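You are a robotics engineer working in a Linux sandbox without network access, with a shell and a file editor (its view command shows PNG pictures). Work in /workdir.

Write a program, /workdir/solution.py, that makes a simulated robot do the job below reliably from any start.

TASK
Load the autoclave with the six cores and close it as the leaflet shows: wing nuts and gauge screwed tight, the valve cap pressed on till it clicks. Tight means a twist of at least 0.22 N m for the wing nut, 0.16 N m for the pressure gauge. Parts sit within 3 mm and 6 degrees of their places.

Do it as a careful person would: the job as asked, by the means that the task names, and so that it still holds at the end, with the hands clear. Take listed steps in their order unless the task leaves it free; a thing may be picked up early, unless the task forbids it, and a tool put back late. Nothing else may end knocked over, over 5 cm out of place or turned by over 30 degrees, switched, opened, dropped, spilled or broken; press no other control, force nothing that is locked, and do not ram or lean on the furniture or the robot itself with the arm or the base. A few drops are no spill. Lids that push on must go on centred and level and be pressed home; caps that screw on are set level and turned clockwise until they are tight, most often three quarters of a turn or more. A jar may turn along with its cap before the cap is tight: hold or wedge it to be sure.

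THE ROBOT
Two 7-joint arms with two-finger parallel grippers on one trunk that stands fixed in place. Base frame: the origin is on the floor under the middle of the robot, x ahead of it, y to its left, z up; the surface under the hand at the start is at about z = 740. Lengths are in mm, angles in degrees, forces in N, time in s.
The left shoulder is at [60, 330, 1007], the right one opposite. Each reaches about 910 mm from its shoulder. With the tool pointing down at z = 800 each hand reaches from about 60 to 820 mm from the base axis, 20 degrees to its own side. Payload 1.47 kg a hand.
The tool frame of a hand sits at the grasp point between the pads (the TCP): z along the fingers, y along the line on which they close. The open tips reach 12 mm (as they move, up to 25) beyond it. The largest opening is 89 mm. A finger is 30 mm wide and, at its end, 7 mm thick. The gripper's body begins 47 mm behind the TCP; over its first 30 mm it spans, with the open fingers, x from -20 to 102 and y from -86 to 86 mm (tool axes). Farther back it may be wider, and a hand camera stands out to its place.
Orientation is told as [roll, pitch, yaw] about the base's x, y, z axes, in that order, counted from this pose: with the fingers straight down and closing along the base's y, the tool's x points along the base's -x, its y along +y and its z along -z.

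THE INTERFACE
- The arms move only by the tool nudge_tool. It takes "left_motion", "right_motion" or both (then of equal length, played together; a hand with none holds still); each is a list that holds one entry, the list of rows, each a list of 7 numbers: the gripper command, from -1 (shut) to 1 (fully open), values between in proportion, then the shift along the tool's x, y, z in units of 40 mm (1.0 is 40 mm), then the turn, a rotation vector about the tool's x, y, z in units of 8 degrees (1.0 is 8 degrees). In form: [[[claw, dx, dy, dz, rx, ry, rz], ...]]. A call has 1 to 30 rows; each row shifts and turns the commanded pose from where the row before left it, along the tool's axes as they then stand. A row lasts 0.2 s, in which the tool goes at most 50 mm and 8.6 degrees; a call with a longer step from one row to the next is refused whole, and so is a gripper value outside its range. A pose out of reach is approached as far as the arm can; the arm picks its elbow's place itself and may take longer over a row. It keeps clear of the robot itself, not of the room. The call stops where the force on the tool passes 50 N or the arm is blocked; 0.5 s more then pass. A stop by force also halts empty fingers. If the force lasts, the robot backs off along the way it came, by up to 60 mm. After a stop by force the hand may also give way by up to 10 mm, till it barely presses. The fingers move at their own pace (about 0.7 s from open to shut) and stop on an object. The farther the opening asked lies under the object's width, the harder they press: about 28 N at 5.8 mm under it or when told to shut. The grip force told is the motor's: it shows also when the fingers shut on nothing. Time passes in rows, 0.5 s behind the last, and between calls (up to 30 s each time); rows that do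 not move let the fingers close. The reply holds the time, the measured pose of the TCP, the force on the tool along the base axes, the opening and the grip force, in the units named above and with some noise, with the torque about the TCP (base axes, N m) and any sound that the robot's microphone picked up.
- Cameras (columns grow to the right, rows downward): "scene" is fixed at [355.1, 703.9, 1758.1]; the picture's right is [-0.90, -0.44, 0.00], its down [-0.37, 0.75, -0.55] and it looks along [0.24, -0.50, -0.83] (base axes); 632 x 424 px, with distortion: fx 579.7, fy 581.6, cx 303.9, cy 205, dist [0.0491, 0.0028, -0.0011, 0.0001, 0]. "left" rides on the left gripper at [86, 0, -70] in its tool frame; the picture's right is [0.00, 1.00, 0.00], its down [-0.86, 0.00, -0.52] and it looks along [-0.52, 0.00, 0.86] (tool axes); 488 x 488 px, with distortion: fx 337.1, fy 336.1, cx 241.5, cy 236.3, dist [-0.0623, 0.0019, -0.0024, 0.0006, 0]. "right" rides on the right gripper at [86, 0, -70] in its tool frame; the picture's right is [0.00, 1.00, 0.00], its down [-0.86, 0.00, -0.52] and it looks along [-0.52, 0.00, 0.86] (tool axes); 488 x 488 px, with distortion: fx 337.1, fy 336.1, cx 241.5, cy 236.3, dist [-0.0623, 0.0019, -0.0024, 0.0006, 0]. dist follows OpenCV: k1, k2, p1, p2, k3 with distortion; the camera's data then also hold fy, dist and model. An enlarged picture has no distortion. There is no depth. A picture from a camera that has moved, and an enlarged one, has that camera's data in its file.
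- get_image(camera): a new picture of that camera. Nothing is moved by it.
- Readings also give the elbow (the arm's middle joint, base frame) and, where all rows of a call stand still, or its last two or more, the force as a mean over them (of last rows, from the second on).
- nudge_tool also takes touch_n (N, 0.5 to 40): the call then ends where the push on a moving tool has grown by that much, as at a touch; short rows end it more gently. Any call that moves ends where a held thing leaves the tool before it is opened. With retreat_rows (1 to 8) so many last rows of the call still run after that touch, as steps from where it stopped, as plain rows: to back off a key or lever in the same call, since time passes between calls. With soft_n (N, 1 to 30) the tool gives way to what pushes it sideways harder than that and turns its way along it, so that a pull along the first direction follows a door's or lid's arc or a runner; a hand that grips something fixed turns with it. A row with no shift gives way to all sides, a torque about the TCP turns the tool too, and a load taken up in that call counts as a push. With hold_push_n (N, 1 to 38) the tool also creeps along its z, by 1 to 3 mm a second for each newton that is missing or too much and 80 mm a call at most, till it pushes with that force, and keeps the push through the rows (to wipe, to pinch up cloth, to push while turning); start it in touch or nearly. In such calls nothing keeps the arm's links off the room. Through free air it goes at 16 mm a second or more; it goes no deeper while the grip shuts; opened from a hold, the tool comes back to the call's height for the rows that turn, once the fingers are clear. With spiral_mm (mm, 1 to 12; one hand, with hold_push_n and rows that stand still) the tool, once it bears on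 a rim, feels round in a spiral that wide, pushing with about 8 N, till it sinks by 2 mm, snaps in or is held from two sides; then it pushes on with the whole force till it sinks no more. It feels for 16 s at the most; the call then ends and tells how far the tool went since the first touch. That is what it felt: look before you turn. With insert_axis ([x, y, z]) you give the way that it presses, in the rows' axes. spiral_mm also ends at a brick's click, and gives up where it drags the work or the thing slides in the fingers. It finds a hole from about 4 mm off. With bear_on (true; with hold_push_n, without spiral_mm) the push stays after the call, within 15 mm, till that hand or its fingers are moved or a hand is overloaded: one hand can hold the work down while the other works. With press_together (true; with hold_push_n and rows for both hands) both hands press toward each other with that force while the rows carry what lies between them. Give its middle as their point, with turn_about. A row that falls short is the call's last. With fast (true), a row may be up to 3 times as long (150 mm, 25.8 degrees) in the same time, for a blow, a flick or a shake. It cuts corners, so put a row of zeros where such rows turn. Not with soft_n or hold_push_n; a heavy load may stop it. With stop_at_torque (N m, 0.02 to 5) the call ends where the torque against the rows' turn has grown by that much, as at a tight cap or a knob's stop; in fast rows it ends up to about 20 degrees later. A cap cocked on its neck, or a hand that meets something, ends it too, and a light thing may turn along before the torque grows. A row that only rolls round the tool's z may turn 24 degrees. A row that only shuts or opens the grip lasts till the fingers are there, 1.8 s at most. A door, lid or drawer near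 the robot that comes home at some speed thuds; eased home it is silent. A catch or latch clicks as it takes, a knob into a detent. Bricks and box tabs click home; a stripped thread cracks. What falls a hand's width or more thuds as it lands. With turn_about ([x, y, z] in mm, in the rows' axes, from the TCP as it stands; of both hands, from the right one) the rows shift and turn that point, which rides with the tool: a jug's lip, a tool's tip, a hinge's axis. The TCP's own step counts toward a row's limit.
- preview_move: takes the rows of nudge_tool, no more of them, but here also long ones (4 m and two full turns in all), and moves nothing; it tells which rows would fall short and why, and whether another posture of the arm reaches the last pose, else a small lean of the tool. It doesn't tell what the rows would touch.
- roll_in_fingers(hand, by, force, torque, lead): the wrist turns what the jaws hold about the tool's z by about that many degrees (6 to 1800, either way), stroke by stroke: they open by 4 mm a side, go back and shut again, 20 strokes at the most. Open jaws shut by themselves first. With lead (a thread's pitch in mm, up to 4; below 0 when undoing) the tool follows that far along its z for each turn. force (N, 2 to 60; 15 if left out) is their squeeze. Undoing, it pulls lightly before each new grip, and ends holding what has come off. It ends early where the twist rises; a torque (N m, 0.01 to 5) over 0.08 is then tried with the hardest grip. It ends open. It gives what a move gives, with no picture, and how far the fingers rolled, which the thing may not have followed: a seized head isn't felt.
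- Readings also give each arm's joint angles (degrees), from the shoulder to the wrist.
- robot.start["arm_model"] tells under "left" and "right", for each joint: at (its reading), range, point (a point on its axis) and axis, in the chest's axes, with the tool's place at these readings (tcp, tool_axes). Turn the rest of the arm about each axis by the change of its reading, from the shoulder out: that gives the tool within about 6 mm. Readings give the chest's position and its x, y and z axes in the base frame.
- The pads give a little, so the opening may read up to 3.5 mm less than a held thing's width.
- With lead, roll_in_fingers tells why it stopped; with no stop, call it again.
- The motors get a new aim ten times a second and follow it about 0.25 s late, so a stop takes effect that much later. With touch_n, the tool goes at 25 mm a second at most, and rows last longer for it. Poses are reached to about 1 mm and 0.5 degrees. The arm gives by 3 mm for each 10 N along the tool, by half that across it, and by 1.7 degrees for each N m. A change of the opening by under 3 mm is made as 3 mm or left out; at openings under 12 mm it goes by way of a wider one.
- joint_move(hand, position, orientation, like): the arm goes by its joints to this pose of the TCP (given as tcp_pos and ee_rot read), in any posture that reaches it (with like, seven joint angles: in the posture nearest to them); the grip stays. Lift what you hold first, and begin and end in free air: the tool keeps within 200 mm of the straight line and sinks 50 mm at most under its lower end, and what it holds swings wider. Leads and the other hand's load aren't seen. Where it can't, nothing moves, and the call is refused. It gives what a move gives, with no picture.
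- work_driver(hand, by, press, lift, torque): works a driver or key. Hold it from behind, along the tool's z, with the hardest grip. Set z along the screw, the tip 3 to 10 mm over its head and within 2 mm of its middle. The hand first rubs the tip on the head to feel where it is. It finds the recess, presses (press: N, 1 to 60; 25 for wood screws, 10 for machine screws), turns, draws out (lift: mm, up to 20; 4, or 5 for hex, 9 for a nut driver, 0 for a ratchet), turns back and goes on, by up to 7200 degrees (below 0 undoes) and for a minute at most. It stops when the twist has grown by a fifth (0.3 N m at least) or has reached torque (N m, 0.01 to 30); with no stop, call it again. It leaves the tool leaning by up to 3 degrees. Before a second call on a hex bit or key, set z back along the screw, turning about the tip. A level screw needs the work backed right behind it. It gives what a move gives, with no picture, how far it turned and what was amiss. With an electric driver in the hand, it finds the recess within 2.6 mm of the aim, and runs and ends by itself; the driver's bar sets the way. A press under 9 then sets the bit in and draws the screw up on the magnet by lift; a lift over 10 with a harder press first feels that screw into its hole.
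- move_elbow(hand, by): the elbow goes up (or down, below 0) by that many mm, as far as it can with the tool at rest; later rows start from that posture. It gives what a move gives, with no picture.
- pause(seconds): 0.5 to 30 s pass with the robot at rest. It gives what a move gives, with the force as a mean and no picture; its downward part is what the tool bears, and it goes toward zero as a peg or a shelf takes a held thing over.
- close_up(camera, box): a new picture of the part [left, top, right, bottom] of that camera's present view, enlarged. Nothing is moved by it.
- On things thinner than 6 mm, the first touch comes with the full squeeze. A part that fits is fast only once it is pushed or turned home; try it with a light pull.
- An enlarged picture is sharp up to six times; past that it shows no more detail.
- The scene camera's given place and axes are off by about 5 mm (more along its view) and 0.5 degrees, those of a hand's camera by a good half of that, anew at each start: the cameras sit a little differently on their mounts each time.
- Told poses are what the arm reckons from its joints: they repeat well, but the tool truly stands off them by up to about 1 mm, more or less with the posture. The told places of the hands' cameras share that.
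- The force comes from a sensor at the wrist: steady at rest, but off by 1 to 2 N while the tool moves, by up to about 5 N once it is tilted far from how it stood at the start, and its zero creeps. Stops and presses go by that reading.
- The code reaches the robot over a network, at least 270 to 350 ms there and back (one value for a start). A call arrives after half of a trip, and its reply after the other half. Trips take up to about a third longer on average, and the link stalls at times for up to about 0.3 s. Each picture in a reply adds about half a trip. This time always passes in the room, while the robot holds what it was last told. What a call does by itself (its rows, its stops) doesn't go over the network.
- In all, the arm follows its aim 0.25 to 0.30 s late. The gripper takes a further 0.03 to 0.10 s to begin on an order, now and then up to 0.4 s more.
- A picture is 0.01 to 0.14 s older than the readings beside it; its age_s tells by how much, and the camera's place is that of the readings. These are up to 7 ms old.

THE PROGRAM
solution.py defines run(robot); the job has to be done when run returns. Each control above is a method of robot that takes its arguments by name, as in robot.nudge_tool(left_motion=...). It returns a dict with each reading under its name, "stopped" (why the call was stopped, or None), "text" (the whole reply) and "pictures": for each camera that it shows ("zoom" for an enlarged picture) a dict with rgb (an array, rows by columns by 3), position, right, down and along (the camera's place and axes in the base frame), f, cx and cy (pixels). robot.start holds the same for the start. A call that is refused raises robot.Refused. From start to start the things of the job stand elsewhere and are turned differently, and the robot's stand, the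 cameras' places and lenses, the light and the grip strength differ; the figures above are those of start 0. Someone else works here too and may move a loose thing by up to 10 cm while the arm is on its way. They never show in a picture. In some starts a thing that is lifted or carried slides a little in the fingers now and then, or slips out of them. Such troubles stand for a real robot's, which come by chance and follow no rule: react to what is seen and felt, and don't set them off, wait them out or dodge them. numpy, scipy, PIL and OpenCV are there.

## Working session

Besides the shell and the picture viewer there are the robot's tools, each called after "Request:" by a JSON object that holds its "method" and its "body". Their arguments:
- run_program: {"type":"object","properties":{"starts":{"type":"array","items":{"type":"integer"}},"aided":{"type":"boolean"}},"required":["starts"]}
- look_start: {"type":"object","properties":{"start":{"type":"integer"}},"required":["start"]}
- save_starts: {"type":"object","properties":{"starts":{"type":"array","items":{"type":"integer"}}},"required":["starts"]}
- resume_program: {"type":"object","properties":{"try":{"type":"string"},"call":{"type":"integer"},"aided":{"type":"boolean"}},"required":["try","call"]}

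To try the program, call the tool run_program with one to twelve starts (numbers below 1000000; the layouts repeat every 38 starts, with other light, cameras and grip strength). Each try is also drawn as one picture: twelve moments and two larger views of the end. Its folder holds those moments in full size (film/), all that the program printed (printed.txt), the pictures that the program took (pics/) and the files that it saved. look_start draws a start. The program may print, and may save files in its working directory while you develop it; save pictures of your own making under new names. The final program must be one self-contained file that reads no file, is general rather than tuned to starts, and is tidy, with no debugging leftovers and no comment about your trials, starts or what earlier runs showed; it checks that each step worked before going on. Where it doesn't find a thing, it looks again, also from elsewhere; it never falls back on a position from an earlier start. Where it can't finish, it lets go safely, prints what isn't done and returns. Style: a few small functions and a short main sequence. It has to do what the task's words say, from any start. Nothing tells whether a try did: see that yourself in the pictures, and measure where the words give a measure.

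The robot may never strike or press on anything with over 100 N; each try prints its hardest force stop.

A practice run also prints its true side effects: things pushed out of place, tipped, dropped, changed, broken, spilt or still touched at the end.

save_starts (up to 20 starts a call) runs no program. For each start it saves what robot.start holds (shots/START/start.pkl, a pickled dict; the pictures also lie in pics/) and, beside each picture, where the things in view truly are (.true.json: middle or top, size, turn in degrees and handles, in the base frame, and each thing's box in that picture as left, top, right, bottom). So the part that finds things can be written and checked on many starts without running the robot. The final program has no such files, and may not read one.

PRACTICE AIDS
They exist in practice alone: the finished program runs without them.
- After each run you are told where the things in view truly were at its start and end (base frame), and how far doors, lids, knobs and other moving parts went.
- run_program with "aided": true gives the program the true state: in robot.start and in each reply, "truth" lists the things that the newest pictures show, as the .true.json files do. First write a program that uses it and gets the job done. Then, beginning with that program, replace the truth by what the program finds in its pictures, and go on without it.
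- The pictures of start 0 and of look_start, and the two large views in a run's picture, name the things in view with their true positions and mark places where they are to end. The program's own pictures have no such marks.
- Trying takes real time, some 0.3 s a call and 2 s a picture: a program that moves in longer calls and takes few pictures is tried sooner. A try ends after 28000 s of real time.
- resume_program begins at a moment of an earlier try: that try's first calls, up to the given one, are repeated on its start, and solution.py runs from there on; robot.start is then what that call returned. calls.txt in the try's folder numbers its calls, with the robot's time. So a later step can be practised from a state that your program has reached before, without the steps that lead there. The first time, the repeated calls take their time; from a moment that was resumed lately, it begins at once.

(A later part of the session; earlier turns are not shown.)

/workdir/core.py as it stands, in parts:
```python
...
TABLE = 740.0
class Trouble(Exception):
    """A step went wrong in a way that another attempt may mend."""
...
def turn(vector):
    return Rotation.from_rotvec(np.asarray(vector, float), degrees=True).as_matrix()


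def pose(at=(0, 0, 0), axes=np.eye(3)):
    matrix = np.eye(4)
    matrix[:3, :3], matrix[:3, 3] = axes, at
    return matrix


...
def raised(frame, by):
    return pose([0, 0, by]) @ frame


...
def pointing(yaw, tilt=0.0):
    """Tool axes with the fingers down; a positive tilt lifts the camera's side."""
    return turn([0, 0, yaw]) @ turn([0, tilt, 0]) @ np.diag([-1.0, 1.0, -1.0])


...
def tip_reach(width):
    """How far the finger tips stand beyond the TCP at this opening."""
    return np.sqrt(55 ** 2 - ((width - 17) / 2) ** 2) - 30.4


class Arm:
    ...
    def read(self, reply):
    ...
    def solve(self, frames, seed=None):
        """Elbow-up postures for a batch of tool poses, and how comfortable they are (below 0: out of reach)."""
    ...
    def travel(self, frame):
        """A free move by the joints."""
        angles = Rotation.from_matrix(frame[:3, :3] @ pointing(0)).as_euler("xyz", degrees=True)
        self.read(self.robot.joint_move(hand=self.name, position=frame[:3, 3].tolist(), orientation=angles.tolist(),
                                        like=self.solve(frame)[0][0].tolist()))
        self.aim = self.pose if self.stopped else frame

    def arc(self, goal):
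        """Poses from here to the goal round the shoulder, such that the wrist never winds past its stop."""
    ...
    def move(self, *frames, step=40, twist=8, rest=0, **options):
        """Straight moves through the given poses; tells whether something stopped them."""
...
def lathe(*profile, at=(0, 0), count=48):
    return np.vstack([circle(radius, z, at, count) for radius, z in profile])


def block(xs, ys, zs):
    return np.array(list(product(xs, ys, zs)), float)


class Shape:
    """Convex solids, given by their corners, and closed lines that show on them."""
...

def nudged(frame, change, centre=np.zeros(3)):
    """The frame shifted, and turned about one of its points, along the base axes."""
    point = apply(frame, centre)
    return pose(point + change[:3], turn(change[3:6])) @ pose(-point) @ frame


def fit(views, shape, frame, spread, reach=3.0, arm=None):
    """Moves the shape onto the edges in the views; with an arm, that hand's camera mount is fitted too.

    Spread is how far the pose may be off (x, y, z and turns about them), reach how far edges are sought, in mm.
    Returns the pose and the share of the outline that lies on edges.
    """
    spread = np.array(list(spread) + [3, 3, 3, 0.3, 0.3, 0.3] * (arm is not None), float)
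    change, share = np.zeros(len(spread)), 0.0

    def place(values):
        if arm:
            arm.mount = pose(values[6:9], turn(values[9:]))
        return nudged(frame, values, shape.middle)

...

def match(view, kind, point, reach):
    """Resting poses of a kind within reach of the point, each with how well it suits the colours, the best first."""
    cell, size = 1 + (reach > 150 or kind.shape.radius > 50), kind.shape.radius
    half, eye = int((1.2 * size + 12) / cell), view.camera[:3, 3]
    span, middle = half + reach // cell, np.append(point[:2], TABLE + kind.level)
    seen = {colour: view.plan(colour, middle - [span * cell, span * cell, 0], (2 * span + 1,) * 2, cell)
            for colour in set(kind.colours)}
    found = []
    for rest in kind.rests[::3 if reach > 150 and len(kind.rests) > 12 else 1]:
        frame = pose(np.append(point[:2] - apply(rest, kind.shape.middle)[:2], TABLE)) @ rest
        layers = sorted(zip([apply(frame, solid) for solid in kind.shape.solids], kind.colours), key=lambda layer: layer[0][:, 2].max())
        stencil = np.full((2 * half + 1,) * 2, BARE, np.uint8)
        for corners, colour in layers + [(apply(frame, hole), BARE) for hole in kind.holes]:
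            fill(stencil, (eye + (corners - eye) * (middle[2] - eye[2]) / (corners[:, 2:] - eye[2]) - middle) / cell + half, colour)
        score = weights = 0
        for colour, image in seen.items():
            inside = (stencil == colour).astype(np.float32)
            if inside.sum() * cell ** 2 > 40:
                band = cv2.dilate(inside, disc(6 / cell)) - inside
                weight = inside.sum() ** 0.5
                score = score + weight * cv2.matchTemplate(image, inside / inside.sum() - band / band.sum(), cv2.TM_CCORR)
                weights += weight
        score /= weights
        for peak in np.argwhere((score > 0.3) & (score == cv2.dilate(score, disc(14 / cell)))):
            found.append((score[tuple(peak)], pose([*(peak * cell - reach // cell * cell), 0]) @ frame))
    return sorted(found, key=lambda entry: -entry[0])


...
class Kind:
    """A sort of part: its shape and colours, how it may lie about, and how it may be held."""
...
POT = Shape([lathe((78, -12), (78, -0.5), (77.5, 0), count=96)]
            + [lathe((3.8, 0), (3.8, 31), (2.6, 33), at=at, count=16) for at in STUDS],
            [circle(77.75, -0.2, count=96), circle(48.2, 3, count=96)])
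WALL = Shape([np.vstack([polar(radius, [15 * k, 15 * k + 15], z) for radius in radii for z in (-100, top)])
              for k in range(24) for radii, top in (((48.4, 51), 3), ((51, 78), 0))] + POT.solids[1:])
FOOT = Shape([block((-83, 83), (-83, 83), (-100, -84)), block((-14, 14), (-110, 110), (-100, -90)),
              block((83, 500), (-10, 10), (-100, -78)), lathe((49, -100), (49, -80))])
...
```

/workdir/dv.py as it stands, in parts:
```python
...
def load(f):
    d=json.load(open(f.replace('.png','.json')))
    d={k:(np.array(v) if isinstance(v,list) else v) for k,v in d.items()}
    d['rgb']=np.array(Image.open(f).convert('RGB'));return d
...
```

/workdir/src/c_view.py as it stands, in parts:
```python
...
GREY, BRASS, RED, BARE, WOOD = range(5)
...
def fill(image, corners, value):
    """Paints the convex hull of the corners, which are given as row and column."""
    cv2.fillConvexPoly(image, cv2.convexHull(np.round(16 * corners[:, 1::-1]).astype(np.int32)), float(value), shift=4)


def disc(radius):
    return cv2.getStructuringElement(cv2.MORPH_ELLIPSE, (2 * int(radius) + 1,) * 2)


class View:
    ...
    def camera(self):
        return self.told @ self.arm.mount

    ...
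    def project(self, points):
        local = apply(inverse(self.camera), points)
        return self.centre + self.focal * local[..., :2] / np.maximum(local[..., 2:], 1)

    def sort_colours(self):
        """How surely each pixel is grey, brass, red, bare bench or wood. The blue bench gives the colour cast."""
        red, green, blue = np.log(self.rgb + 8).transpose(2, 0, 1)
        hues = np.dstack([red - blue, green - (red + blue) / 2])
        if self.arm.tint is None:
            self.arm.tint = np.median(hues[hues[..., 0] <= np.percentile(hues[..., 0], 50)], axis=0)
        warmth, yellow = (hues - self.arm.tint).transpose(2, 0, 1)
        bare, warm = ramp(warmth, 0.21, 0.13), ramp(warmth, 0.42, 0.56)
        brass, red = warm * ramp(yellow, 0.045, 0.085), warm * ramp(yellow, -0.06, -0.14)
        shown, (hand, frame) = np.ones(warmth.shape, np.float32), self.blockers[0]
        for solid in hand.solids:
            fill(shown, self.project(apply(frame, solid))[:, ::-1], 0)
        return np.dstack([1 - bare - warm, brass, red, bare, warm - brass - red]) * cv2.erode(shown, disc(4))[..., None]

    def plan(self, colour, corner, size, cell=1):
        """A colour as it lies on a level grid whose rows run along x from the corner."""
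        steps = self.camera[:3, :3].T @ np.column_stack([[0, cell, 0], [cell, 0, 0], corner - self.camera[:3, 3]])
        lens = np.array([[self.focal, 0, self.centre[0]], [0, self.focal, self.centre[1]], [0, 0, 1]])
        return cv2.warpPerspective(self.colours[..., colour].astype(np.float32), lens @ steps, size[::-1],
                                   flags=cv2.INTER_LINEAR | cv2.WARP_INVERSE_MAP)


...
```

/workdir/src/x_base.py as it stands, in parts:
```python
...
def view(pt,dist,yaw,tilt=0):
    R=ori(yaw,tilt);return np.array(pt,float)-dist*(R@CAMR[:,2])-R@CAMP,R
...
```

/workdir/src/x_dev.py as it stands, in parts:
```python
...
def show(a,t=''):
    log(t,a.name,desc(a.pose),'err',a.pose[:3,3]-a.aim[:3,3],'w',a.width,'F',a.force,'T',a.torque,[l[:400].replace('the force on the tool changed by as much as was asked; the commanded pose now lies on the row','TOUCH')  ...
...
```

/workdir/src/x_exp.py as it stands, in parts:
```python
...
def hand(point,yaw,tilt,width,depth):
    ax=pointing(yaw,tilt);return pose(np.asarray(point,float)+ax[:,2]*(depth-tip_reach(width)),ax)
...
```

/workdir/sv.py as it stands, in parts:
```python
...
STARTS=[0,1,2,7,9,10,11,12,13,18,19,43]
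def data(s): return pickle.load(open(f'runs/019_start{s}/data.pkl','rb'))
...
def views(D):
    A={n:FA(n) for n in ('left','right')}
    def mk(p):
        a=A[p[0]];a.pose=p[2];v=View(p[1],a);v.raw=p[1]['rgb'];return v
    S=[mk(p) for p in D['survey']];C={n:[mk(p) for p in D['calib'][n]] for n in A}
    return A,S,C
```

```bash
cd /workdir && cat src/x_dev.py src/x_exp.py src/x7.py; cat sv.py m8.py dvo.py truth.py mont.py
```

```text
import pickle,os,glob,json,time
LOG=open('log.txt','w')
np.set_printoptions(precision=2,suppress=True,linewidth=200)
def log(*a): print(*a,file=LOG,flush=True)
def desc(T):
    return f"[{T[0,3]:.2f} {T[1,3]:.2f} {T[2,3]:.2f} | z {T[:3,2].round(3)} hx {heading(T[:3,0]):.1f}]"
def show(a,t=''):
    log(t,a.name,desc(a.pose),'err',a.pose[:3,3]-a.aim[:3,3],'w',a.width,'F',a.force,'T',a.torque,[l[:400].replace('the force on the tool changed by as much as was asked; the commanded pose now lies on the row','TOUCH') for l in a.text.split('\n') if not l.startswith(('left_','right_','chest','left joints','right joints'))])
class Counted:
    """counts calls, keeps the last reply"""
    def __init__(s,robot):
        s.r=robot;s.n=0;s.start=dict(robot.start);s.Refused=robot.Refused;s.last=robot.start
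        if 'arm_model' not in s.start: s.start['arm_model']=pickle.load(open('/workdir/shots/0/start.pkl','rb'))['arm_model']
    def __getattr__(s,k):
        def f(**kw):
            s.n+=1;r=getattr(s.r,k)(**kw);s.last=r;return r
        return f
def drawn(v,*sf,name=None):
    im=v.rgb.astype(np.uint8).copy()
    for s,f in sf:
        for u in v.project(apply(f,s.outline(v,f)[0])): cv2.circle(im,tuple(np.round(u*16).astype(int).tolist()),9,(0,255,0),-1,cv2.LINE_AA,4)
    cv2.imwrite(name+'.png',im[...,::-1])
def truths(robot,*names):
    for t in robot.last.get('truth',[]):
        if not names or any(n in t['name'] for n in names): log('   truth',t['name'],t['centre'],t['yaw'],t['tilt'],t['foot_top_z'])
def setup(robot):
    robot=Counted(robot);L,R=Arm(robot,'left'),Arm(robot,'right');M=pickle.load(open('/workdir/v/M0.pkl','rb'));L.mount,R.mount=M['left'],M['right']
    for a in (L,R): a.opening=a.width if a.width>88 else 0
    return robot,L,R
def park(a):
    if a.pose[2,3]<950: a.move(at_z(a.aim,950))
    a.travel(pose([330,480*np.sign(a.shoulder[1]),1020],pointing(180+30*np.sign(a.shoulder[1]))))
def bearing(a,p): return heading(np.asarray(p)-a.shoulder)
def hand(point,yaw,tilt,width,depth):
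    ax=pointing(yaw,tilt);return pose(np.asarray(point,float)+ax[:,2]*(depth-tip_reach(width)),ax)
def at_z(T,z): return raised(T,z-T[2,3])
THINGS=[(BODY,pose([547.5,59.5,840])),(LID,pose([547.5,59.5,848])@spin(-90))]
def go(a,T,load=np.zeros((0,3))):
    if a.aim[2,3]>1000: a.travel(pose([450,a.shoulder[1]*.7,960],pointing(180)))
    glide(a,T,THINGS,load)
    if a.aim[2,3]>T[2,3]+.1: a.move(T,step=5,touch_n=6)
def look(a,shape,T,name,spread=(3,3,.2,.1,.1,5),reach=4,psi=(180,),d=200):
    V=[];c=apply(T,shape.middle)
    for p in psi:
        for lean in (5,20,35):
            F=viewpoint(a,c,d,p,lean)
            if a.solve(F)[1][0]>0: break
        go(a,F);a.move(rest=1);v=snap(a,c,shape.radius+15);v.blockers=[(fingers(a.width),a.pose)];V.append(v)
    T,sh=fit(V,shape,T,spread,reach);log('look',name,desc(T),round(sh,2));drawn(V[0],(shape,T),name='look_'+name);truths(a.robot,name[:3]);return T
def inhand(a,shape,G,name,spread=(1,1,1,3,3,3)):
    T=a.pose@G;v=snap(a,apply(T,shape.middle),shape.radius+15);v.blockers=[(fingers(a.width+2),a.pose)]
    T2,sh=fit([v],shape,T,spread,3);log('inhand',name,desc(T),'->',desc(T2),round(sh,2));drawn(v,(shape,T2),name='hand_'+name);truths(a.robot,name[:3]);return inverse(a.pose)@T2
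def repot(a,P,*blk):
    v=snap(a,P[:3,3],100);v.blockers=[(fingers(a.width+2),a.pose),*blk]
    T,sh=fit([v],POT,P,(1,1,.3,.05,.05,.3),2.5);log('pot',desc(T),round(sh,2));return T
def pick(a,T,F,open_,shut=0):
    a.opening=open_;go(a,raised(F,40));a.move(raised(F,8));a.move(F,step=4,touch_n=6,rest=1);show(a,'down');a.grip(shut);show(a,'shut');G=inverse(a.pose)@T
    a.move(raised(F,10),step=5);return G
def lying(at,az): return pose(at,turn([0,0,az])@turn([0,90,0])@turn([0,0,90]))
def psi(a,F): return (heading(F[:3,1])-90-bearing(a,F[:3,3]))%360
def best(a,Fs): return Fs[int(np.argmax(a.solve(np.array(Fs))[1]))]
def tilted(T,point,tilt,width,low,flip=False):
    """grasp of a lying thing from its top end; lower pad corner at height low"""
    az=heading(T[:3,2]);ax=pointing(az if tilt>0 else az+180,tilt);p=apply(T,point);t=np.radians(abs(tilt))
    s=(p[2]-low)/(np.sin(t)+np.cos(t));a=min(s,15)
    b=(p[2]-low-a*np.sin(t))/np.cos(t)
    up=ax[:,0]*np.sign(ax[2,0])
    return pose(p+up*(15-a)+ax[:,2]*(b-tip_reach(width)),ax)
def choose(a,Fs,w,things=None):
    Fs=np.array(Fs);g=Relief(things or THINGS,3).gap(Fs,hand_points(w));e=a.solve(Fs)[1];sc=np.minimum(e,30)+np.minimum(g,0)*20;i=int(sc.argmax());log('choose',i,'gap',g[i].round(1),'ease',e[i].round(),'psi',psi(a,Fs[i]).round());return i
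def overhead(arm,point,height):
    axes=pointing(heading(np.asarray(point)-arm.shoulder)+180,31)
    return pose(np.asarray(point)-axes@apply(CAMERA,[0,0,height]),axes)
def ortho(v,z,x0=250,x1=950,y0=-600,y1=650,k=1.0):
    X,Y=np.meshgrid(np.arange(x0,x1,k),np.arange(y0,y1,k),indexing='ij')
    u=v.project(np.stack([X,Y,np.full_like(X,z)],-1)).astype(np.float32)
    return cv2.remap(v.rgb,u[...,0],u[...,1],cv2.INTER_LINEAR)
def ringscore(im,r):
    g=cv2.GaussianBlur(im.astype(np.float32),(0,0),1.5)
    gx=cv2.Sobel(g,-1,1,0)/8;gy=cv2.Sobel(g,-1,0,1)/8
    a=(gx*gx-gy*gy).sum(2);b=(2*gx*gy).sum(2);m=np.hypot(a,b)+4
    n=int(r+4);yy,xx=np.mgrid[-n:n+1,-n:n+1];t=np.arctan2(yy,xx);w=np.exp(-(np.hypot(xx,yy)-r)**2/2);w/=w.sum()
    return cv2.filter2D(a/m,-1,w*np.cos(2*t))+cv2.filter2D(b/m,-1,w*np.sin(2*t))
def run(robot):
    robot=Counted(robot);L,R=Arm(robot,'left'),Arm(robot,'right');D={'survey':[],'calib':{},'truth':{}}
    def shot(a,*k):
        a.move(rest=1);v=snap(a,*k)
        for t in robot.last['truth']: D['truth'][(t['name'],tuple(t['centre']))]=t
        return v,(a.name,robot.last['pictures']['zoom'],a.pose)
    park(R);V=[]
    for a,s in ((L,1),(R,-1)):
        for x,y in ((520,420),(520,140),(750,150)):
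            a.travel(overhead(a,[x,s*y,TABLE],380));v,p=shot(a);V.append(v);D['survey'].append(p)
        sc=[ringscore(o,78)+ringscore(o,49) for o in (ortho(v,841) for v in V[-3:])];sc=np.max(sc,0);i,j=np.unravel_index(sc.argmax(),sc.shape);c=np.array([250+i,j-600,840.]);log(c,sc.max())
        D['calib'][a.name]=[];D['pot']=c
        for d,p,l in ((250,70,12),(230,120,0),(220,180,40),(300,180,12),(230,240,0),(250,290,12)):
            for extra in (0,10,20,30):
                F=viewpoint(a,c,d,p,l+extra)
                if a.solve(F)[1][0]>0: break
            a.travel(F);D['calib'][a.name].append(shot(a,c,120)[1])
        park(a)
    pickle.dump(D,open('data.pkl','wb'))
from dvo import *
import time
STARTS=[0,1,2,7,9,10,11,12,13,18,19,43]
def data(s): return pickle.load(open(f'runs/019_start{s}/data.pkl','rb'))
class FA:
    def __init__(s,name): s.name=name;s.mount=np.eye(4);s.tint=None;s.width=88.8
def views(D):
    A={n:FA(n) for n in ('left','right')}
    def mk(p):
        a=A[p[0]];a.pose=p[2];v=View(p[1],a);v.raw=p[1]['rgb'];return v
    S=[mk(p) for p in D['survey']];C={n:[mk(p) for p in D['calib'][n]] for n in A}
    return A,S,C
from sv import *
POTK=Kind('pot',Shape([lathe((78,-12),(78,0))]),[GREY],100,[pose([0,0,100])],[0],[])
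for s in STARTS:
    D=data(s);A,S,C=views(D)
    tints=[]
    for v in S:
        a=FA('x');a.pose=v.blockers[0][1];v.arm,old=a,v.arm;v.sort_colours();v.arm=old;tints.append(round(float(a.tint[0]),2))
    print(s,tints,D['pot'][:2])
    for kind,n in zip(KINDS,(1,1,6,1,1,4,4,1,1)):
        t=time.time()
        F=sorted([e for v in S for e in match(v,kind,v.camera[:3,3],290)],key=lambda e:-e[0]);out=[]
        for sc,f in F:
            p=apply(f,kind.shape.middle)
            if all(np.linalg.norm(p[:2]-q[:2])>25+kind.shape.radius/2 for _,q in out): out.append((sc,p))
        print('  ',kind.name,f'{time.time()-t:.1f}s',' '.join(f'{sc:.2f}' for sc,p in out[:n]),'|',' '.join(f'{sc:.2f}({p[0]:.0f},{p[1]:.0f})' for sc,p in out[n:n+2]),'<',out[n-1][1][:2].round() if len(out)>=n else None)
from core import *
import glob,pickle,json
from dv import load
from vis import save
np.set_printoptions(precision=2,suppress=True,linewidth=180)
def V(run,i,mount=np.eye(4)):
    f=glob.glob(f'runs/{run:03d}_*/pics/{i:03d}_*.png')[0];v=View(load(f),mount);v.raw=load(f)['rgb'];return v
def draw(v,*sf,k=1):
    im=cv2.resize(getattr(v,'raw',v.rgb).astype(np.uint8),None,fx=k,fy=k,interpolation=cv2.INTER_CUBIC)
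    for s,f in sf:
        for u in v.project(apply(f,s.outline(v,f)[0])):
            cv2.circle(im,tuple(np.round(((u+.5)*k-.5)*16).astype(int).tolist()),9,(0,255,0),-1,cv2.LINE_AA,4)
    return im
def desc(T): return f"[{T[0,3]:.2f} {T[1,3]:.2f} {T[2,3]:.2f} yaw {heading(T[:3,0]):.2f} slant {slant(T):.2f}]"
def vec(T): return np.r_[T[:3,3],Rotation.from_matrix(T[:3,:3]).as_rotvec(degrees=True)]
class Fake: mount=np.eye(4)
import json,glob,numpy as np
def truth(s):
    T={}
    for c in ('scene','left','right'):
        for t in json.load(open(f'shots/{s}/pics/000_{c}.true.json'))['things']:
            T[(t['name'],tuple(t['centre']))]=t
    return list(T.values())
if __name__=='__main__':
    import sys
    for t in truth(int(sys.argv[1])): print(t['name'],t['centre'],t['size'],t['yaw'],t['tilt'],t['foot_top_z'])
import sys
from PIL import Image
def mont(files,out,cols=2,scale=1.0):
    ims=[Image.open(f).convert('RGB') for f in files]
    ims=[i.resize((int(i.width*scale),int(i.height*scale)),Image.LANCZOS) for i in ims]
    w=max(i.width for i in ims);h=max(i.height for i in ims)
    rows=(len(ims)+cols-1)//cols
    M=Image.new('RGB',(w*cols,h*rows))
    for k,i in enumerate(ims): M.paste(i,((k%cols)*w,(k//cols)*h))
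    M.save(out)
if __name__=='__main__':
    mont(sys.argv[4:],sys.argv[1],int(sys.argv[2]),float(sys.argv[3]))
```

View /workdir/start0/pics/000_scene.png

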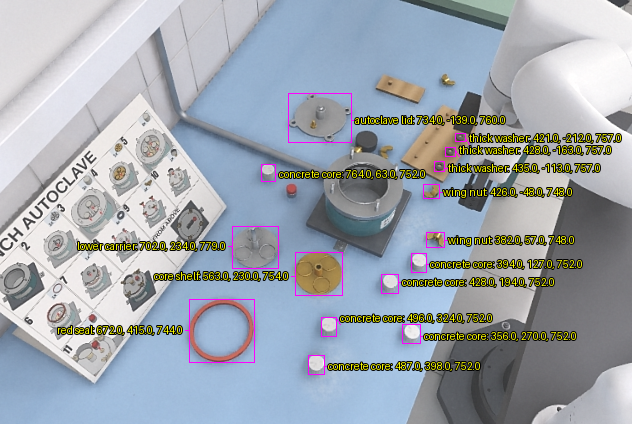

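```bash
cd /workdir && ls shots/0 shots/0/* pics | head -40; ls runs; ls v | head -50; cat src/x2.py src/x3.py src/x4.py src/x5.py src/x6.py
```

```text
shots/0/start.pkl

pics:

shots/0:
pics
start.pkl

shots/0/pics:
000_left.json
000_left.png
000_left.true.json
000_right.json
000_right.png
000_right.true.json
000_scene.json
000_scene.png
000_scene.true.json
002_start0
003_start0
004_start0
005_start0
006_start0
007_start0
008_start0
009_start0
010_start0
011_start0
012_start0
013_start0
014_start0
015_start0
016_start0
017_start0
018_start0
019_start0
019_start1
019_start10
019_start11
019_start12
019_start13
019_start18
019_start19
019_start2
019_start43
019_start7
019_start9
M0.pkl
a.png
b.png
mL.pkl
def run(robot):
    robot,L,R=setup(robot);park(R);a=L
    P=pose([547.5,59.5,840])
    T=look(a,CARRIER,pose([702,234,740])@spin(61),'carrier',psi=(180,100))
    yaw=min([heading(T[:3,0])+120*k+0 for k in range(3)],key=lambda y:abs(wrap(y-bearing(a,T[:3,3])-180)))
    F=hand(apply(T,[0,0,78]),yaw,0,8,22)
    G=pick(a,T,F,30)
    a.move(at_z(F,990));G=inhand(a,CARRIER,G,'carrier')
    S=[pose([*P[:2,3],760])@spin(225+120*k) for k in range(3)]
    S=min(S,key=lambda s:abs(wrap(heading((s@inverse(G))[:3,1])-90-bearing(a,P[:3,3])-180)))
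    a.travel(raised(S,130)@inverse(G));show(a,'hover')
    G=inhand(a,CARRIER,G,'carrier2');P2=repot(a,P,(CARRIER,a.pose@G));S[:2,3]=P2[:2,3]
    a.move(raised(S,92)@inverse(G),rest=2);show(a,'above')
    for z in (70,40,10,-6):
        st=a.move(raised(S,z)@inverse(G),step=5,touch_n=5);show(a,f'z{z}');log('  carrier at',desc(a.pose@G))
        if st: break
    a.move(rest=3);show(a,'rest');a.move(raised(a.aim,1),rest=2);show(a,'up1')
    a.grip(24);show(a,'open');a.move(at_z(a.aim,950));show(a,'up');a.grip(89)
    S=look(a,CARRIER,S,'carrier_in',spread=(1,1,3,.1,.1,5),psi=(180,));log('calls',robot.n)
def run(robot):
    robot,L,R=setup(robot);a=L;P=pose([547.5,59.5,840])
    def probe(ring,x0,w,yaw,tilt=0,y0=0,z0=850):
        a.opening=w
        p=P[:3,3]+polar(x0,ring)+polar(y0,ring+90);p[2]=z0
        F=hand(p,yaw,tilt,w,0)
        a.move(at_z(a.aim,930),at_z(F,930),F,twist=8)
        st=a.move(raised(F,772-z0),step=5,touch_n=3)
        tip=apply(a.pose,[0,0,tip_reach(w)])
        log('probe ring',ring,'x0',x0,'y0',y0,'w',w,a.width,'yaw',yaw,'tilt',tilt,'tip',tip-[*P[:2,3],0],st,a.force,a.torque)
    a.travel(pose([547.5,59.5,930],pointing(180)))
    for w in (28,34,40,46,52,58,64): probe(0,0,w,180)
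    for x0 in (8,14,18,22,26): probe(0,x0,28,180)
    for x0 in (14,18,22): probe(0,x0,32,180)
    probe(0,24,28,180,10);probe(0,28,28,180,15);probe(0,28,28,180,20)
    for yaw in (150,135,120,105,90): probe(0,0,28,yaw)
    for yaw in (150,135,120,105,90): probe(120,18,28,yaw)
    for yaw in (90,75,60,45): probe(240,18,28,yaw)
    a.move(at_z(a.aim,950));log(robot.n)
def run(robot):
    robot,L,R=setup(robot);a=L;P=pose([547.5,59.5,840])
    a.grip(89);T=look(a,SEAL,pose([609,442,740]),'seal',psi=(180,))
    b=bearing(a,T[:3,3]);d=b+90
    for k,F in enumerate([viewpoint(a,apply(T,polar(55,d,4)),120,180,l) for l in (31,-15)]):
        go(a,F,900);v=snap(a,apply(T,polar(55,d,4)),25);drawn(v,(SEAL,T),name=f'wall{k}')
    F=hand(apply(T,polar(54.3,d,8)),d+90,0,9,6)
    G=pick(a,T,F,24);show(a,'lift10');snap(a)
    a.move(raised(F,60),step=10);show(a,'lift');snap(a);truths(robot,'seal');log(robot.n)
    G=inhand(a,SEAL,G,'seal',spread=(2,2,3,15,15,1))
    log(robot.n)
    a.move(at_z(a.aim,960))
    b=bearing(a,P[:3,3]);S=pose([*P[:2,3],840])@spin(heading(T[:3,0])+b-bearing(a,T[:3,3]))
    a.travel(raised(S,45)@inverse(G));show(a,'hover');log(robot.n)
    G=inhand(a,SEAL,G,'seal2',spread=(2,2,3,15,15,1));P2=repot(a,P);S[:2,3]=P2[:2,3]
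    a.move(raised(S,10)@inverse(G),rest=2);show(a,'above');G=inhand(a,SEAL,G,'seal3',spread=(2,2,3,15,15,1));log(robot.n)
    a.move(raised(S,10)@inverse(G),rest=2)
    a.move(raised(S,-3)@inverse(G),step=3,touch_n=4,rest=2);show(a,'down');log('  seal at',desc(a.pose@G))
    a.grip(18);show(a,'open');a.move(at_z(a.aim,950));a.grip(89)
    S=look(a,SEAL,S,'seal_in',spread=(1,1,3,3,3,1),psi=(180,));log('calls',robot.n)

def run(robot):
    robot,L,R=setup(robot);a=R;P=pose([547.5,59.5,840]);park(L);LL=THINGS.pop()
    T=look(a,LID,pose([734,-139,740])@spin(88.5),'lid',psi=(180,))
    S=pose([*P[:2,3],848])@spin(-90)
    C=[hand(apply(T,[0,0,32]),y,0,22,18) for y in range(0,360,10)]
    e=np.minimum(a.solve(np.array(C))[1],a.solve(np.array([raised(S,40)@inverse(T)@F for F in C]))[1]);F=C[int(e.argmax())];log(e)
    G=pick(a,T,F,36);a.move(raised(F,40),step=10,rest=3);show(a,'lift');G=inhand(a,LID,G,'lid')
    go(a,raised(S,42)@inverse(G),apply(G,LID.corners));show(a,'hover');log(robot.n)
    G=inhand(a,LID,G,'lid2');P2=repot(a,P,(LID,a.pose@G));S[:2,3]=P2[:2,3]
    a.move(raised(S,32)@inverse(G),rest=2);show(a,'above');log('  lid at',desc(a.pose@G));snap(a)
    a.move(raised(S,-5)@inverse(G),step=3,touch_n=8,rest=2);show(a,'down');log('  lid at',desc(a.pose@G))
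    a.grip(36);show(a,'open');a.move(at_z(a.aim,950));a.grip(89)
    THINGS.append(LL);S=look(a,LID,S,'lid_in',spread=(1,1,3,3,3,1),psi=(180,));log('calls',robot.n)
    T=look(a,WASHER,pose([435,-113,755]),'washer',psi=(180,),d=160)
    F=hand(apply(T,[0,0,5]),bearing(a,T[:3,3])+180,0,21,5)
    G=pick(a,T,F,34);a.move(raised(F,40),step=10);show(a,'lift');G=inhand(a,WASHER,G,'washer')
    S=pose(apply(P,STUDS[2])+[0,0,14])@spin(heading(T[:3,0])+225-180-bearing(a,T[:3,3])+180)
    go(a,raised(S,40)@inverse(G),apply(G,WASHER.corners));show(a,'hover');log(robot.n)
    G=inhand(a,WASHER,G,'washer2');P2=repot(a,P,(LID,pose([*P[:2,3],848])@spin(-90)));S[:2,3]=apply(P2,STUDS[2])[:2]
    a.move(raised(S,24)@inverse(G),rest=2);show(a,'above');log('  at',desc(a.pose@G));snap(a,a.pose[:3,3]-[0,0,25],30)
    a.move(raised(S,-3)@inverse(G),step=3,touch_n=4,rest=2);show(a,'down');log('  at',desc(a.pose@G))
    a.grip(30);show(a,'open');a.move(at_z(a.aim,950));a.grip(89)
    S=look(a,WASHER,S,'washer_in',spread=(1,1,3,3,3,1),psi=(180,));log('calls',robot.n)
def run(robot):
    robot,L,R=setup(robot);a=R;P=pose([547.5,59.5,840]);THINGS.append((GAUGE,lying([615.3,-67.5,751],258)))
    T=look(a,NUT,lying([566.8,-107.6,748],180),'wing',psi=(180,100),d=160,spread=(3,3,1,10,10,10))
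    F=tilted(T,[0,0,15.5],58,37.8,741.5);log(desc(F),choose(a,[F],50))
    G=pick(a,T,F,50);a.move(raised(F,40),step=10);show(a,'lift');G=inhand(a,NUT,G,'wing',spread=(1,1,1,8,8,8))
    S=[pose([530,-130,740])@spin(y) for y in range(0,360,15)];S=S[choose(a,[raised(s,6)@inverse(G) for s in S],50)]
    go(a,raised(S,45)@inverse(G),apply(G,NUT.corners));G=inhand(a,NUT,G,'wing2',spread=(1,1,1,8,8,8));log(robot.n)
    a.move(raised(S,12)@inverse(G));a.move(raised(S,-3)@inverse(G),step=3,touch_n=3,rest=2);show(a,'down');log('  at',desc(a.pose@G));snap(a,apply(a.pose@G,[0,0,10]),35)
    a.grip(50);show(a,'open');a.move(raised(a.aim,50),step=10);a.grip(89)
    T=look(a,NUT,S,'wing_up',psi=(180,100),d=160,spread=(3,3,.2,.1,.1,10));log('calls',robot.n)
```

```bash
cd /workdir && cat > m9.py <<'EOF'
from sv import *
import sys
def ortho(v,z,x0=230,x1=980,y0=-620,y1=620,k=1.0):
    X,Y=np.meshgrid(np.arange(x0,x1,k),np.arange(y0,y1,k),indexing='ij')
    P=np.stack([X,Y,np.full_like(X,z)],-1)
    u=v.project(P).astype(np.float32)
    im=cv2.remap(v.raw,u[...,0],u[...,1],cv2.INTER_LINEAR)
    w=cv2.remap(v.colours.sum(2).astype(np.float32),u[...,0],u[...,1],cv2.INTER_LINEAR)
    d=np.hypot(X-v.camera[0,3],Y-v.camera[1,3])
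    return im,np.where(w>.9,d,1e9)
ims=[]
for s in map(int,sys.argv[1:]):
    D=data(s);A,S,C=views(D)
    o=[ortho(v,745) for v in S];i=np.argmin([x[1] for x in o],0)
    m=np.take_along_axis(np.array([x[0] for x in o]),i[None,...,None],0)[0][::-1,::-1].copy()
    cv2.putText(m,str(s),(10,40),0,1.3,(255,0,0),3);ims.append(m[:,120:-120])
M=np.vstack([np.hstack(ims[i:i+2]) for i in range(0,len(ims),2)])
cv2.imwrite('v/a.png',cv2.resize(M,None,fx=.6,fy=.6,interpolation=cv2.INTER_AREA)[...,::-1])
EOF
rm -f v/a.png; python3 m9.py 1 2 7 19
```

```text
(no output)
```

View /workdir/v/a.png

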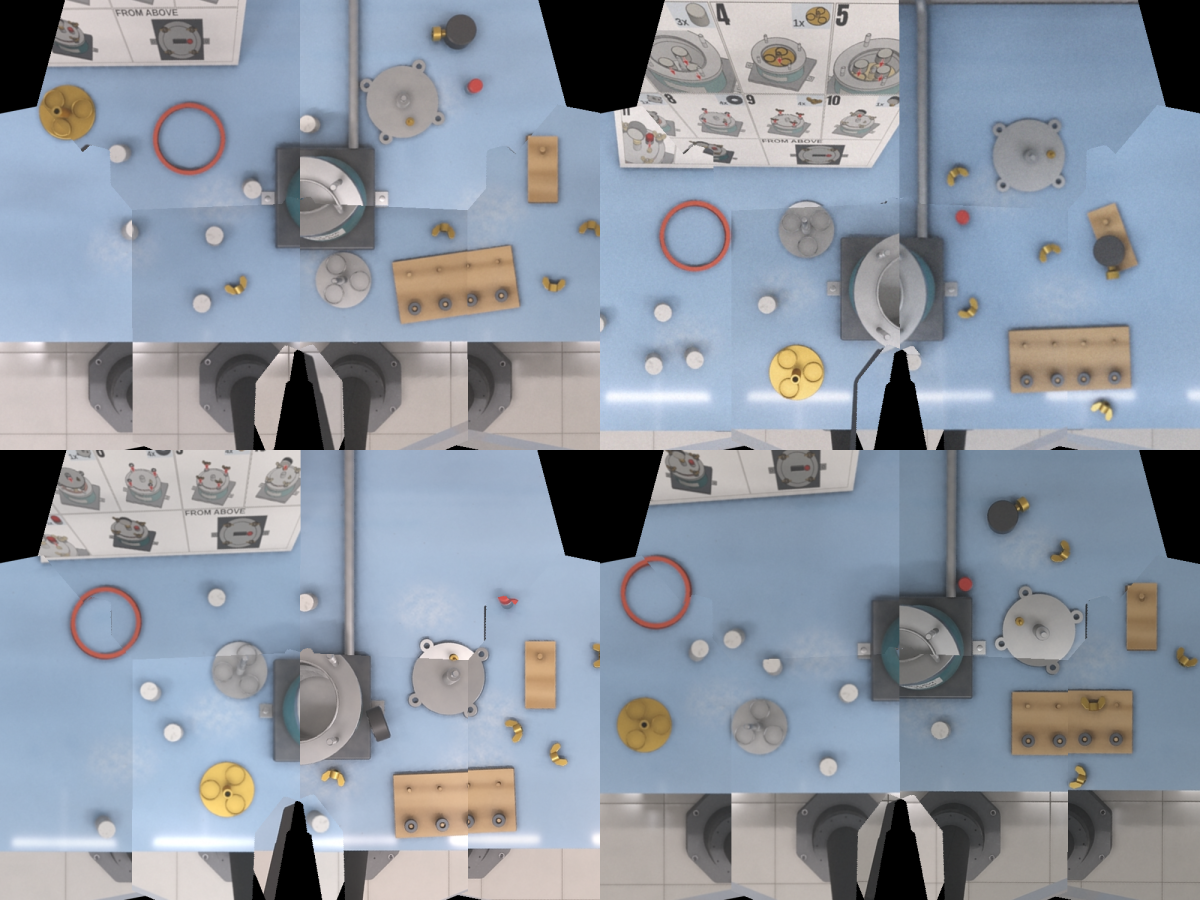

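```bash
cd /workdir && cat > m10.py <<'EOF'
from sv import *
POTK=Kind('pot',Shape([lathe((78,-12),(78,0))]),[GREY],100,[pose([0,0,100])],[0],[])
for s in STARTS:
    D=data(s);A,S,C=views(D);t=time.time()
    F=sorted([(*e,v) for v in S for e in match(v,POTK,v.camera[:3,3],200)],key=lambda e:-e[0])[:8]
    out=[]
    for sc,f,v in F:
        T,sh=fit([v],POT,f,(10,10,.1,.1,.1,5),15);out.append(f'{sc:.2f} {np.linalg.norm(f[:2,3]-D["pot"][:2]):.0f}>{np.linalg.norm(T[:2,3]-D["pot"][:2]):.0f} {sh:.2f}')
    print(s,D['pot'][:2],f'{time.time()-t:.1f}s',' | '.join(out))
print(S[0].rgb.shape,C['left'][0].rgb.shape)
import pickle
M=pickle.load(open('shots/0/start.pkl','rb'))
print(M['arm_model']['left']['range'],M.keys())
EOF
python3 m10.py; cat runs/018_start0/log.txt | cut -c1-260
```

```text
0 [546.  63.] 0.3s 0.70 3>1 0.77 | 0.70 1>3 0.74 | 0.54 239>234 0.27 | 0.49 435>435 0.21 | 0.47 681>682 0.09 | 0.45 544>547 0.16 | 0.43 306>305 0.16 | 0.37 674>678 0.13
1 [649. -41.] 0.3s 0.59 20>11 0.36 | 0.56 1>2 0.68 | 0.53 17>8 0.32 | 0.52 474>476 0.16 | 0.51 410>407 0.18 | 0.50 4>4 0.62 | 0.50 329>333 0.25 | 0.49 340>330 0.23
2 [497.   9.] 0.3s 0.77 1>1 0.64 | 0.73 5>6 0.81 | 0.59 290>289 0.36 | 0.48 314>318 0.41 | 0.47 350>349 0.35 | 0.43 525>528 0.26 | 0.43 428>423 0.38 | 0.41 40>37 0.36
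7 [550. -34.] 0.3s 0.78 8>8 0.65 | 0.67 319>332 0.29 | 0.56 2>1 0.51 | 0.51 299>305 0.20 | 0.46 523>530 0.19 | 0.45 456>454 0.13 | 0.44 252>258 0.16 | 0.42 654>662 0.10
9 [496.  12.] 0.3s 0.83 0>0 0.79 | 0.78 5>6 0.76 | 0.43 529>533 0.10 | 0.42 34>28 0.30 | 0.40 308>305 0.17 | 0.38 45>37 0.32 | 0.37 222>220 0.25 | 0.37 276>284 0.17
10 [548. -42.] 0.2s 0.77 6>5 0.91 | 0.65 1>1 0.96 | 0.62 302>305 0.30 | 0.53 294>291 0.30 | 0.47 523>522 0.26 | 0.45 450>453 0.20 | 0.45 25>28 0.34 | 0.44 218>229 0.28
11 [648. -43.] 0.2s 0.63 3>1 0.84 | 0.60 22>12 0.38 | 0.56 17>10 0.32 | 0.51 406>404 0.17 | 0.51 472>463 0.24 | 0.48 340>342 0.20 | 0.48 310>319 0.30 | 0.48 402>407 0.22
12 [546.   7.] 0.3s 0.80 5>5 0.80 | 0.75 2>1 0.69 | 0.54 265>271 0.14 | 0.47 482>487 0.17 | 0.45 494>496 0.33 | 0.43 263>265 0.34 | 0.41 39>34 0.33 | 0.39 37>33 0.36
13 [603. -38.] 0.3s 0.82 7>6 0.93 | 0.64 1>2 0.59 | 0.56 485>482 0.14 | 0.56 283>280 0.18 | 0.54 550>547 0.19 | 0.54 327>327 0.12 | 0.45 269>276 0.22 | 0.45 269>277 0.24
18 [ 689. -133.] 0.2s 0.69 244>245 0.90 | 0.55 254>252 0.31 | 0.52 247>245 0.83 | 0.51 469>475 0.12 | 0.50 381>373 0.15 | 0.49 563>562 0.18 | 0.49 449>449 0.29 | 0.48 496>499 0.19
19 [649. -37.] 0.2s 0.61 2>0 0.90 | 0.59 17>3 0.54 | 0.53 26>17 0.32 | 0.51 411>405 0.19 | 0.51 467>462 0.19 | 0.51 4>4 0.64 | 0.48 345>350 0.17 | 0.48 396>393 0.15
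43 [498. -91.] 0.2s 0.75 1>0 0.88 | 0.53 346>353 0.33 | 0.52 712>711 0.18 | 0.47 66>66 0.42 | 0.44 197>198 0.33 | 0.43 365>366 0.34 | 0.42 481>481 0.21 | 0.40 691>690 0.15
(488, 488, 3) (488, 488, 3)
[[-175.0, 175.0], [-116.0, 118.0], [-175.0, 175.0], [-3.0, 181.0], [-175.0, 175.0], [-95.0, 178.0], [-175.0, 175.0]] dict_keys(['stopped', 'text', 'clock', 'left_tcp_pos', 'left_ee_rot', 'left_force', 'left_torque', 'left_gripper_width', 'left_finger_force', 'left_joint angles', 'left_elbow', 'right_tcp_pos', 'right_ee_rot', 'right_force', 'right_torque', 'right_gripper_width', 'right_finger_force', 'right_joint angles', 'right_elbow', 'chest position', 'chest axes', 'pictures', 'arm_model'])
look wing [566.99 -107.19 749.21 | z [-1.    0.01  0.  ] hx -90.7] 0.69
   truth wing nut [382.0, 57.0, 748.0] 174.0 90 [740.0, 756.0]
   truth wing nut [426.0, -48.0, 748.0] 67.0 90 [740.0, 756.0]
choose 0 gap 2.3 ease -13.0 psi 154.0
[541.21 -106.87 766.73 | z [ 0.85 -0.01 -0.53] hx -0.7] 0
down right [541.00 -107.20 767.20 | z [ 0.85 -0.01 -0.53] hx -0.5] err [-0.21 -0.33  0.47] w 49.6 F [-0.6  0.3  0.5] T [-0.03  0.06 -0.06] ['clock: 237.2', 'stops so far: 1, the hardest at 68 N']
shut right [540.90 -107.20 767.30 | z [ 0.85 -0.01 -0.53] hx -0.5] err [-0.31 -0.33  0.57] w 38.0 F [-0.65  0.24  0.27] T [-0.04  0.05 -0.07] ['clock: 238.9', 'stops so far: 1, the hardest at 68 N']
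lift right [541.20 -107.80 807.00 | z [ 0.85 -0.01 -0.53] hx -0.6] err [-0.01 -0.93  0.27] w 38.0 F [-1.2  0.  -0.2] T [ 0.   -0.05 -0.03] ['clock: 241.6', 'stops so far: 1, the hardest at 68 N']
inhand wing [567.29 -107.84 788.91 | z [-1.    0.01  0.  ] hx -90.8] -> [567.14 -107.75 788.13 | z [-1.    0.03 -0.06] hx -91.9] 0.72
   truth wing nut [382.0, 57.0, 748.0] 174.0 90 [740.0, 756.0]
   truth wing nut [426.0, -48.0, 748.0] 67.0 90 [740.0, 756.0]
choose 3 gap 1.0 ease 57.0 psi 283.0
inhand wing2 [530.13 -130.18 785.93 | z [0. 0. 1.] hx 44.9] -> [530.77 -130.18 785.40 | z [-0.01  0.01  1.  ] hx 49.0] 0.79
   truth wing nut [382.0, 57.0, 748.0] 174.0 90 [740.0, 756.0]
   truth wing nut [426.0, -48.0, 748.0] 67.0 90 [740.0, 756.0]
17
down right [518.20 -113.60 776.30 | z [ 0.3  -0.47 -0.83] hx 125.4] err [-0.56 -0.54  0.  ] w 38.0 F [-1.1 -0.2  0.6] T [ 0.02 -0.05  0.05] ['clock: 252.0', 'stops so far: 1, the hardest at 68 N', "stopped in row 3 (right hand): TOUCH's line, as far along as t
  at [529.34 -130.62 750.65 | z [0. 0. 1.] hx 45.0]
open right [518.30 -113.70 776.30 | z [ 0.3  -0.47 -0.83] hx 125.4] err [-0.46 -0.64  0.  ] w 50.0 F [-0.86 -0.26  0.16] T [ 0.03 -0.05  0.06] ['clock: 253.7', 'stops so far: 1, the hardest at 68 N']
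look wing_up [529.56 -129.12 739.95 | z [ 0. -0.  1.] hx 48.4] 0.08
   truth wing nut [382.0, 57.0, 748.0] 174.0 90 [740.0, 756.0]
   truth wing nut [426.0, -48.0, 748.0] 67.0 90 [740.0, 756.0]
calls 29
```

```bash
cd /workdir && python3 - <<'EOF'
import re
p='src/c_view.py';s=open(p).read()
s=s.replace("""        shown, (hand, frame) = np.ones(warmth.shape, np.float32), self.blockers[0]
        for solid in hand.solids:
            fill(shown, self.project(apply(frame, solid))[:, ::-1], 0)
""","""        shown = np.ones(warmth.shape, np.float32)
        for shape, frame in self.blockers:
            for solid in shape.solids:
                fill(shown, self.project(apply(frame, solid))[:, ::-1], 0)
""")
open(p,'w').write(s)
p='src/d_fit.py';s=open(p).read()
s=s.replace('''def nudged(frame, change, centre=np.zeros(3)):
    """The frame shifted, and turned about one of its points, along the base axes."""
    point = apply(frame, centre)
    return pose(point + change[:3], turn(change[3:6])) @ pose(-point) @ frame
''','''def nudged(frame, change, centre=np.zeros(3), axes=np.eye(3)):
    """The frame shifted, and turned about one of its points, along the given axes."""
    point = apply(frame, centre)
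    return pose(point + axes @ change[:3], turn(axes @ change[3:6])) @ pose(-point) @ frame
''')
s=s.replace("def fit(views, shape, frame, spread, reach=3.0, arm=None):","def fit(views, shape, frame, spread, reach=3.0, axes=np.eye(3), arm=None):")
s=s.replace("return nudged(frame, values, shape.middle)","return nudged(frame, values, shape.middle, axes)")
s=s.replace("share\n\n\n\ndef match","share\n\n\ndef match")
open(p,'w').write(s)
EOF
cat > src/f_room.py <<'EOF'


# ---------------------------------------------------------------- the bench, and keeping clear of what is on it

CORNER, CELLS = np.array([150, -750, TABLE]), (950, 1500)
BOARD, CLUTTER, SKY = TABLE + 8, TABLE + 26, TABLE + 78


def lattice(xs, ys, zs):
    return block(*[np.linspace(*span, int(abs(span[1] - span[0]) / 7) + 2) if np.ndim(span) else [span]
                   for span in (xs, ys, zs)])


def hand_points(*widths):
    """Points on the outside of the hand at these openings, in the tool's axes."""
    parts = [lattice((-22, 22), (0, 52), -47), lattice((22, 102), (0, 24), -55), lattice((-57, -22), (0, 38), -75)]
    for width in widths:
        half, tip = width / 2, tip_reach(width)
        parts += [lattice((-15, 15), (half, half + 7), (tip - 40, tip)), lattice((-8.5, 8.5), half + 13.5, (tip - 40, tip - 9.5))]
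        for back in np.arange(40, 70, 3):
            wide = 12.5 if back < 51 else 6.5
            parts.append(lattice((-wide, wide), half + np.interp(back, [40, 49, 56.5, 65, 70], [14, 25, 33.5, 50, 55]), tip - back))
    return np.vstack(parts + [part * [1, -1, 1] for part in parts] + [lathe(*[(48, z) for z in range(-290, -89, 20)], count=16)])


def heights(things):
    """A map of how high these things stand, a cell to the mm."""
    image = np.full(CELLS, TABLE, np.float32)
    for solid in sorted((apply(frame, solid) for shape, frame in things for solid in shape.solids), key=lambda s: s[:, 2].max()):
        fill(image, solid - CORNER, solid[:, 2].max())
    return image


def under(image, points):
    """What a map holds below each point."""
    cells = np.clip(np.round(points[..., :2] - CORNER[:2]).astype(int), 0, np.array(CELLS) - 1)
    return image[cells[..., 0], cells[..., 1]]


def gaps(relief, frames, points):
    """For each pose, how far the points could still sink."""
    frames = np.reshape(frames, (-1, 4, 4))
    placed = points @ frames[:, :3, :3].transpose(0, 2, 1) + frames[:, None, :3, 3]
    return (placed[..., 2] - under(relief, placed)).min(1)


class Bench:
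    """What is known of the bench: the pot, what is fitted to it, and where other things lie."""

    def __init__(self, robot):
        self.robot, self.arms = robot, [Arm(robot, "left"), Arm(robot, "right")]
        self.pot, self.fitted, self.working = None, [], None
        self.dice, self.doubt = np.random.default_rng(0), 0
        self.forget()

    def forget(self):
        self.views, self.spent, self.ground = [], [], np.full(CELLS, CLUTTER, np.float32)
        self.bulky = np.zeros(CELLS, bool)

    def things(self):
        if self.pot is None:
            return []
        return [(WALL, self.pot), (FOOT, self.pot)] + [(shape, self.pot @ frame) for shape, frame in self.fitted]

    def note(self, view):
        """Marks what a view shows to be bare bench or board. What is left in large patches is leaflet, wall or floor."""
        self.ground[(view.plan(WOOD, CORNER, CELLS) > 0.6) & (self.ground > BOARD)] = BOARD
        self.ground[view.plan(BARE, CORNER, CELLS) > 0.6] = TABLE
        covered = cv2.morphologyEx(np.uint8(self.ground > BOARD), cv2.MORPH_CLOSE, np.ones((9, 9)))
        dense = cv2.blur(np.float32(covered), (260, 100)) > 0.88
        self.bulky = (cv2.dilate(np.uint8(dense), np.ones((100, 260))) & covered) > 0

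    def relief(self, margin, floor=TABLE, without=None):
        """How high things stand, grown sideways by a margin. The leaflet and the wall rise steeply behind the pot."""
        ground = self.ground.copy()
        if without:
            own = cv2.dilate(heights([without]), disc(5)) > TABLE
            ground[own & (ground > BOARD)] = TABLE if apply(without[1], without[0].corners)[:, 2].min() < TABLE + 5 else BOARD
        ground = cv2.morphologyEx(ground, cv2.MORPH_OPEN, disc(2))
        behind = int(self.pot[0, 3] + 150 - CORNER[0])
        ground[behind:] = np.maximum(ground[behind:], TABLE + 1.5 * np.cumsum(self.bulky[behind:], axis=0))
        return np.maximum(floor, cv2.dilate(np.maximum(ground, heights(self.things())), disc(margin)))

    def nearest(self, point):
        return min(self.arms, key=lambda arm: np.linalg.norm(arm.shoulder - point))

    def use(self, arm):
        """Parks the other arm, if it was at work."""
        other, self.working = self.working, arm
        if other not in (None, arm):
            side = np.sign(other.shoulder[1])
            if other.aim[2, 3] < 930:
                other.move(raised(other.aim, 930 - other.aim[2, 3]))
            other.travel(pose([330, 480 * side, 1020], pointing(180 + 30 * side)))


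def glide(bench, arm, goal, load=np.zeros((0, 3))):
    """Takes the hand, with the points of its load, over everything to the goal or to just above it."""
    bench.use(arm)
    relief = bench.relief(14, SKY)
    points = np.vstack([hand_points(arm.width, max(arm.opening, arm.width)), load])
    path = arm.arc(goal)
    for _ in range(8):
        level = path[:, 2, 3] + np.maximum(0, 12 - gaps(relief, path, points))
        level = np.maximum.reduce([level, np.append(level[1:], 0), np.append(0, level[:-1])])
        path[:, 2, 3] = np.minimum(np.maximum.accumulate(level), np.maximum.accumulate(level[::-1])[::-1])
        far = np.flatnonzero(arm.solve(path)[1][1:-1] < -20) + 1
        if not len(far):
            break
        path[far, :2, 3] += 0.015 * (arm.shoulder[:2] - path[far, :2, 3])
    last = raised(goal, max(0, 12 - gaps(relief, goal, points)[0]))
    if arm.move(*path, last, step=45, twist=8.4):
        show(arm, "BLOCKED")  #D
        raise Trouble("the hand's move was cut short")
EOF
cat > m11.py <<'EOF'
from sv import *
import sys
ims=[]
for s in map(int,sys.argv[1:]):
    D=data(s);A,S,C=views(D)
    b=Bench.__new__(Bench);b.forget();b.fitted=[];b.pot=pose(D['pot'])
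    t=time.time()
    for v in S: v.blockers+=b.things();v.colours=v.sort_colours();b.note(v)
    t1=time.time();r=b.relief(2);t2=time.time();b.relief(14);print(t1-t,t2-t1,time.time()-t2)
    im=cv2.applyColorMap(np.uint8(np.clip(np.sqrt(r-TABLE)*18,0,255)),cv2.COLORMAP_JET);im[b.bulky&(np.arange(1500)%12<2)]=255
    ims.append(im[::-1,::-1])
M=np.vstack([np.hstack(ims[i:i+2]) for i in range(0,len(ims),2)])
cv2.imwrite('v/a.png',cv2.resize(M,None,fx=.33,fy=.33,interpolation=cv2.INTER_AREA))
EOF
cat src/[a-w]_* > core.py; rm -f v/a.png; python3 m11.py 1 2 7 19
```

```text
0.2003638744354248 0.011978387832641602 0.060681819915771484
0.20894360542297363 0.010473489761352539 0.059122562408447266
0.18985772132873535 0.008252859115600586 0.05455899238586426
0.2123122215270996 0.009329080581665039 0.0556187629699707
```

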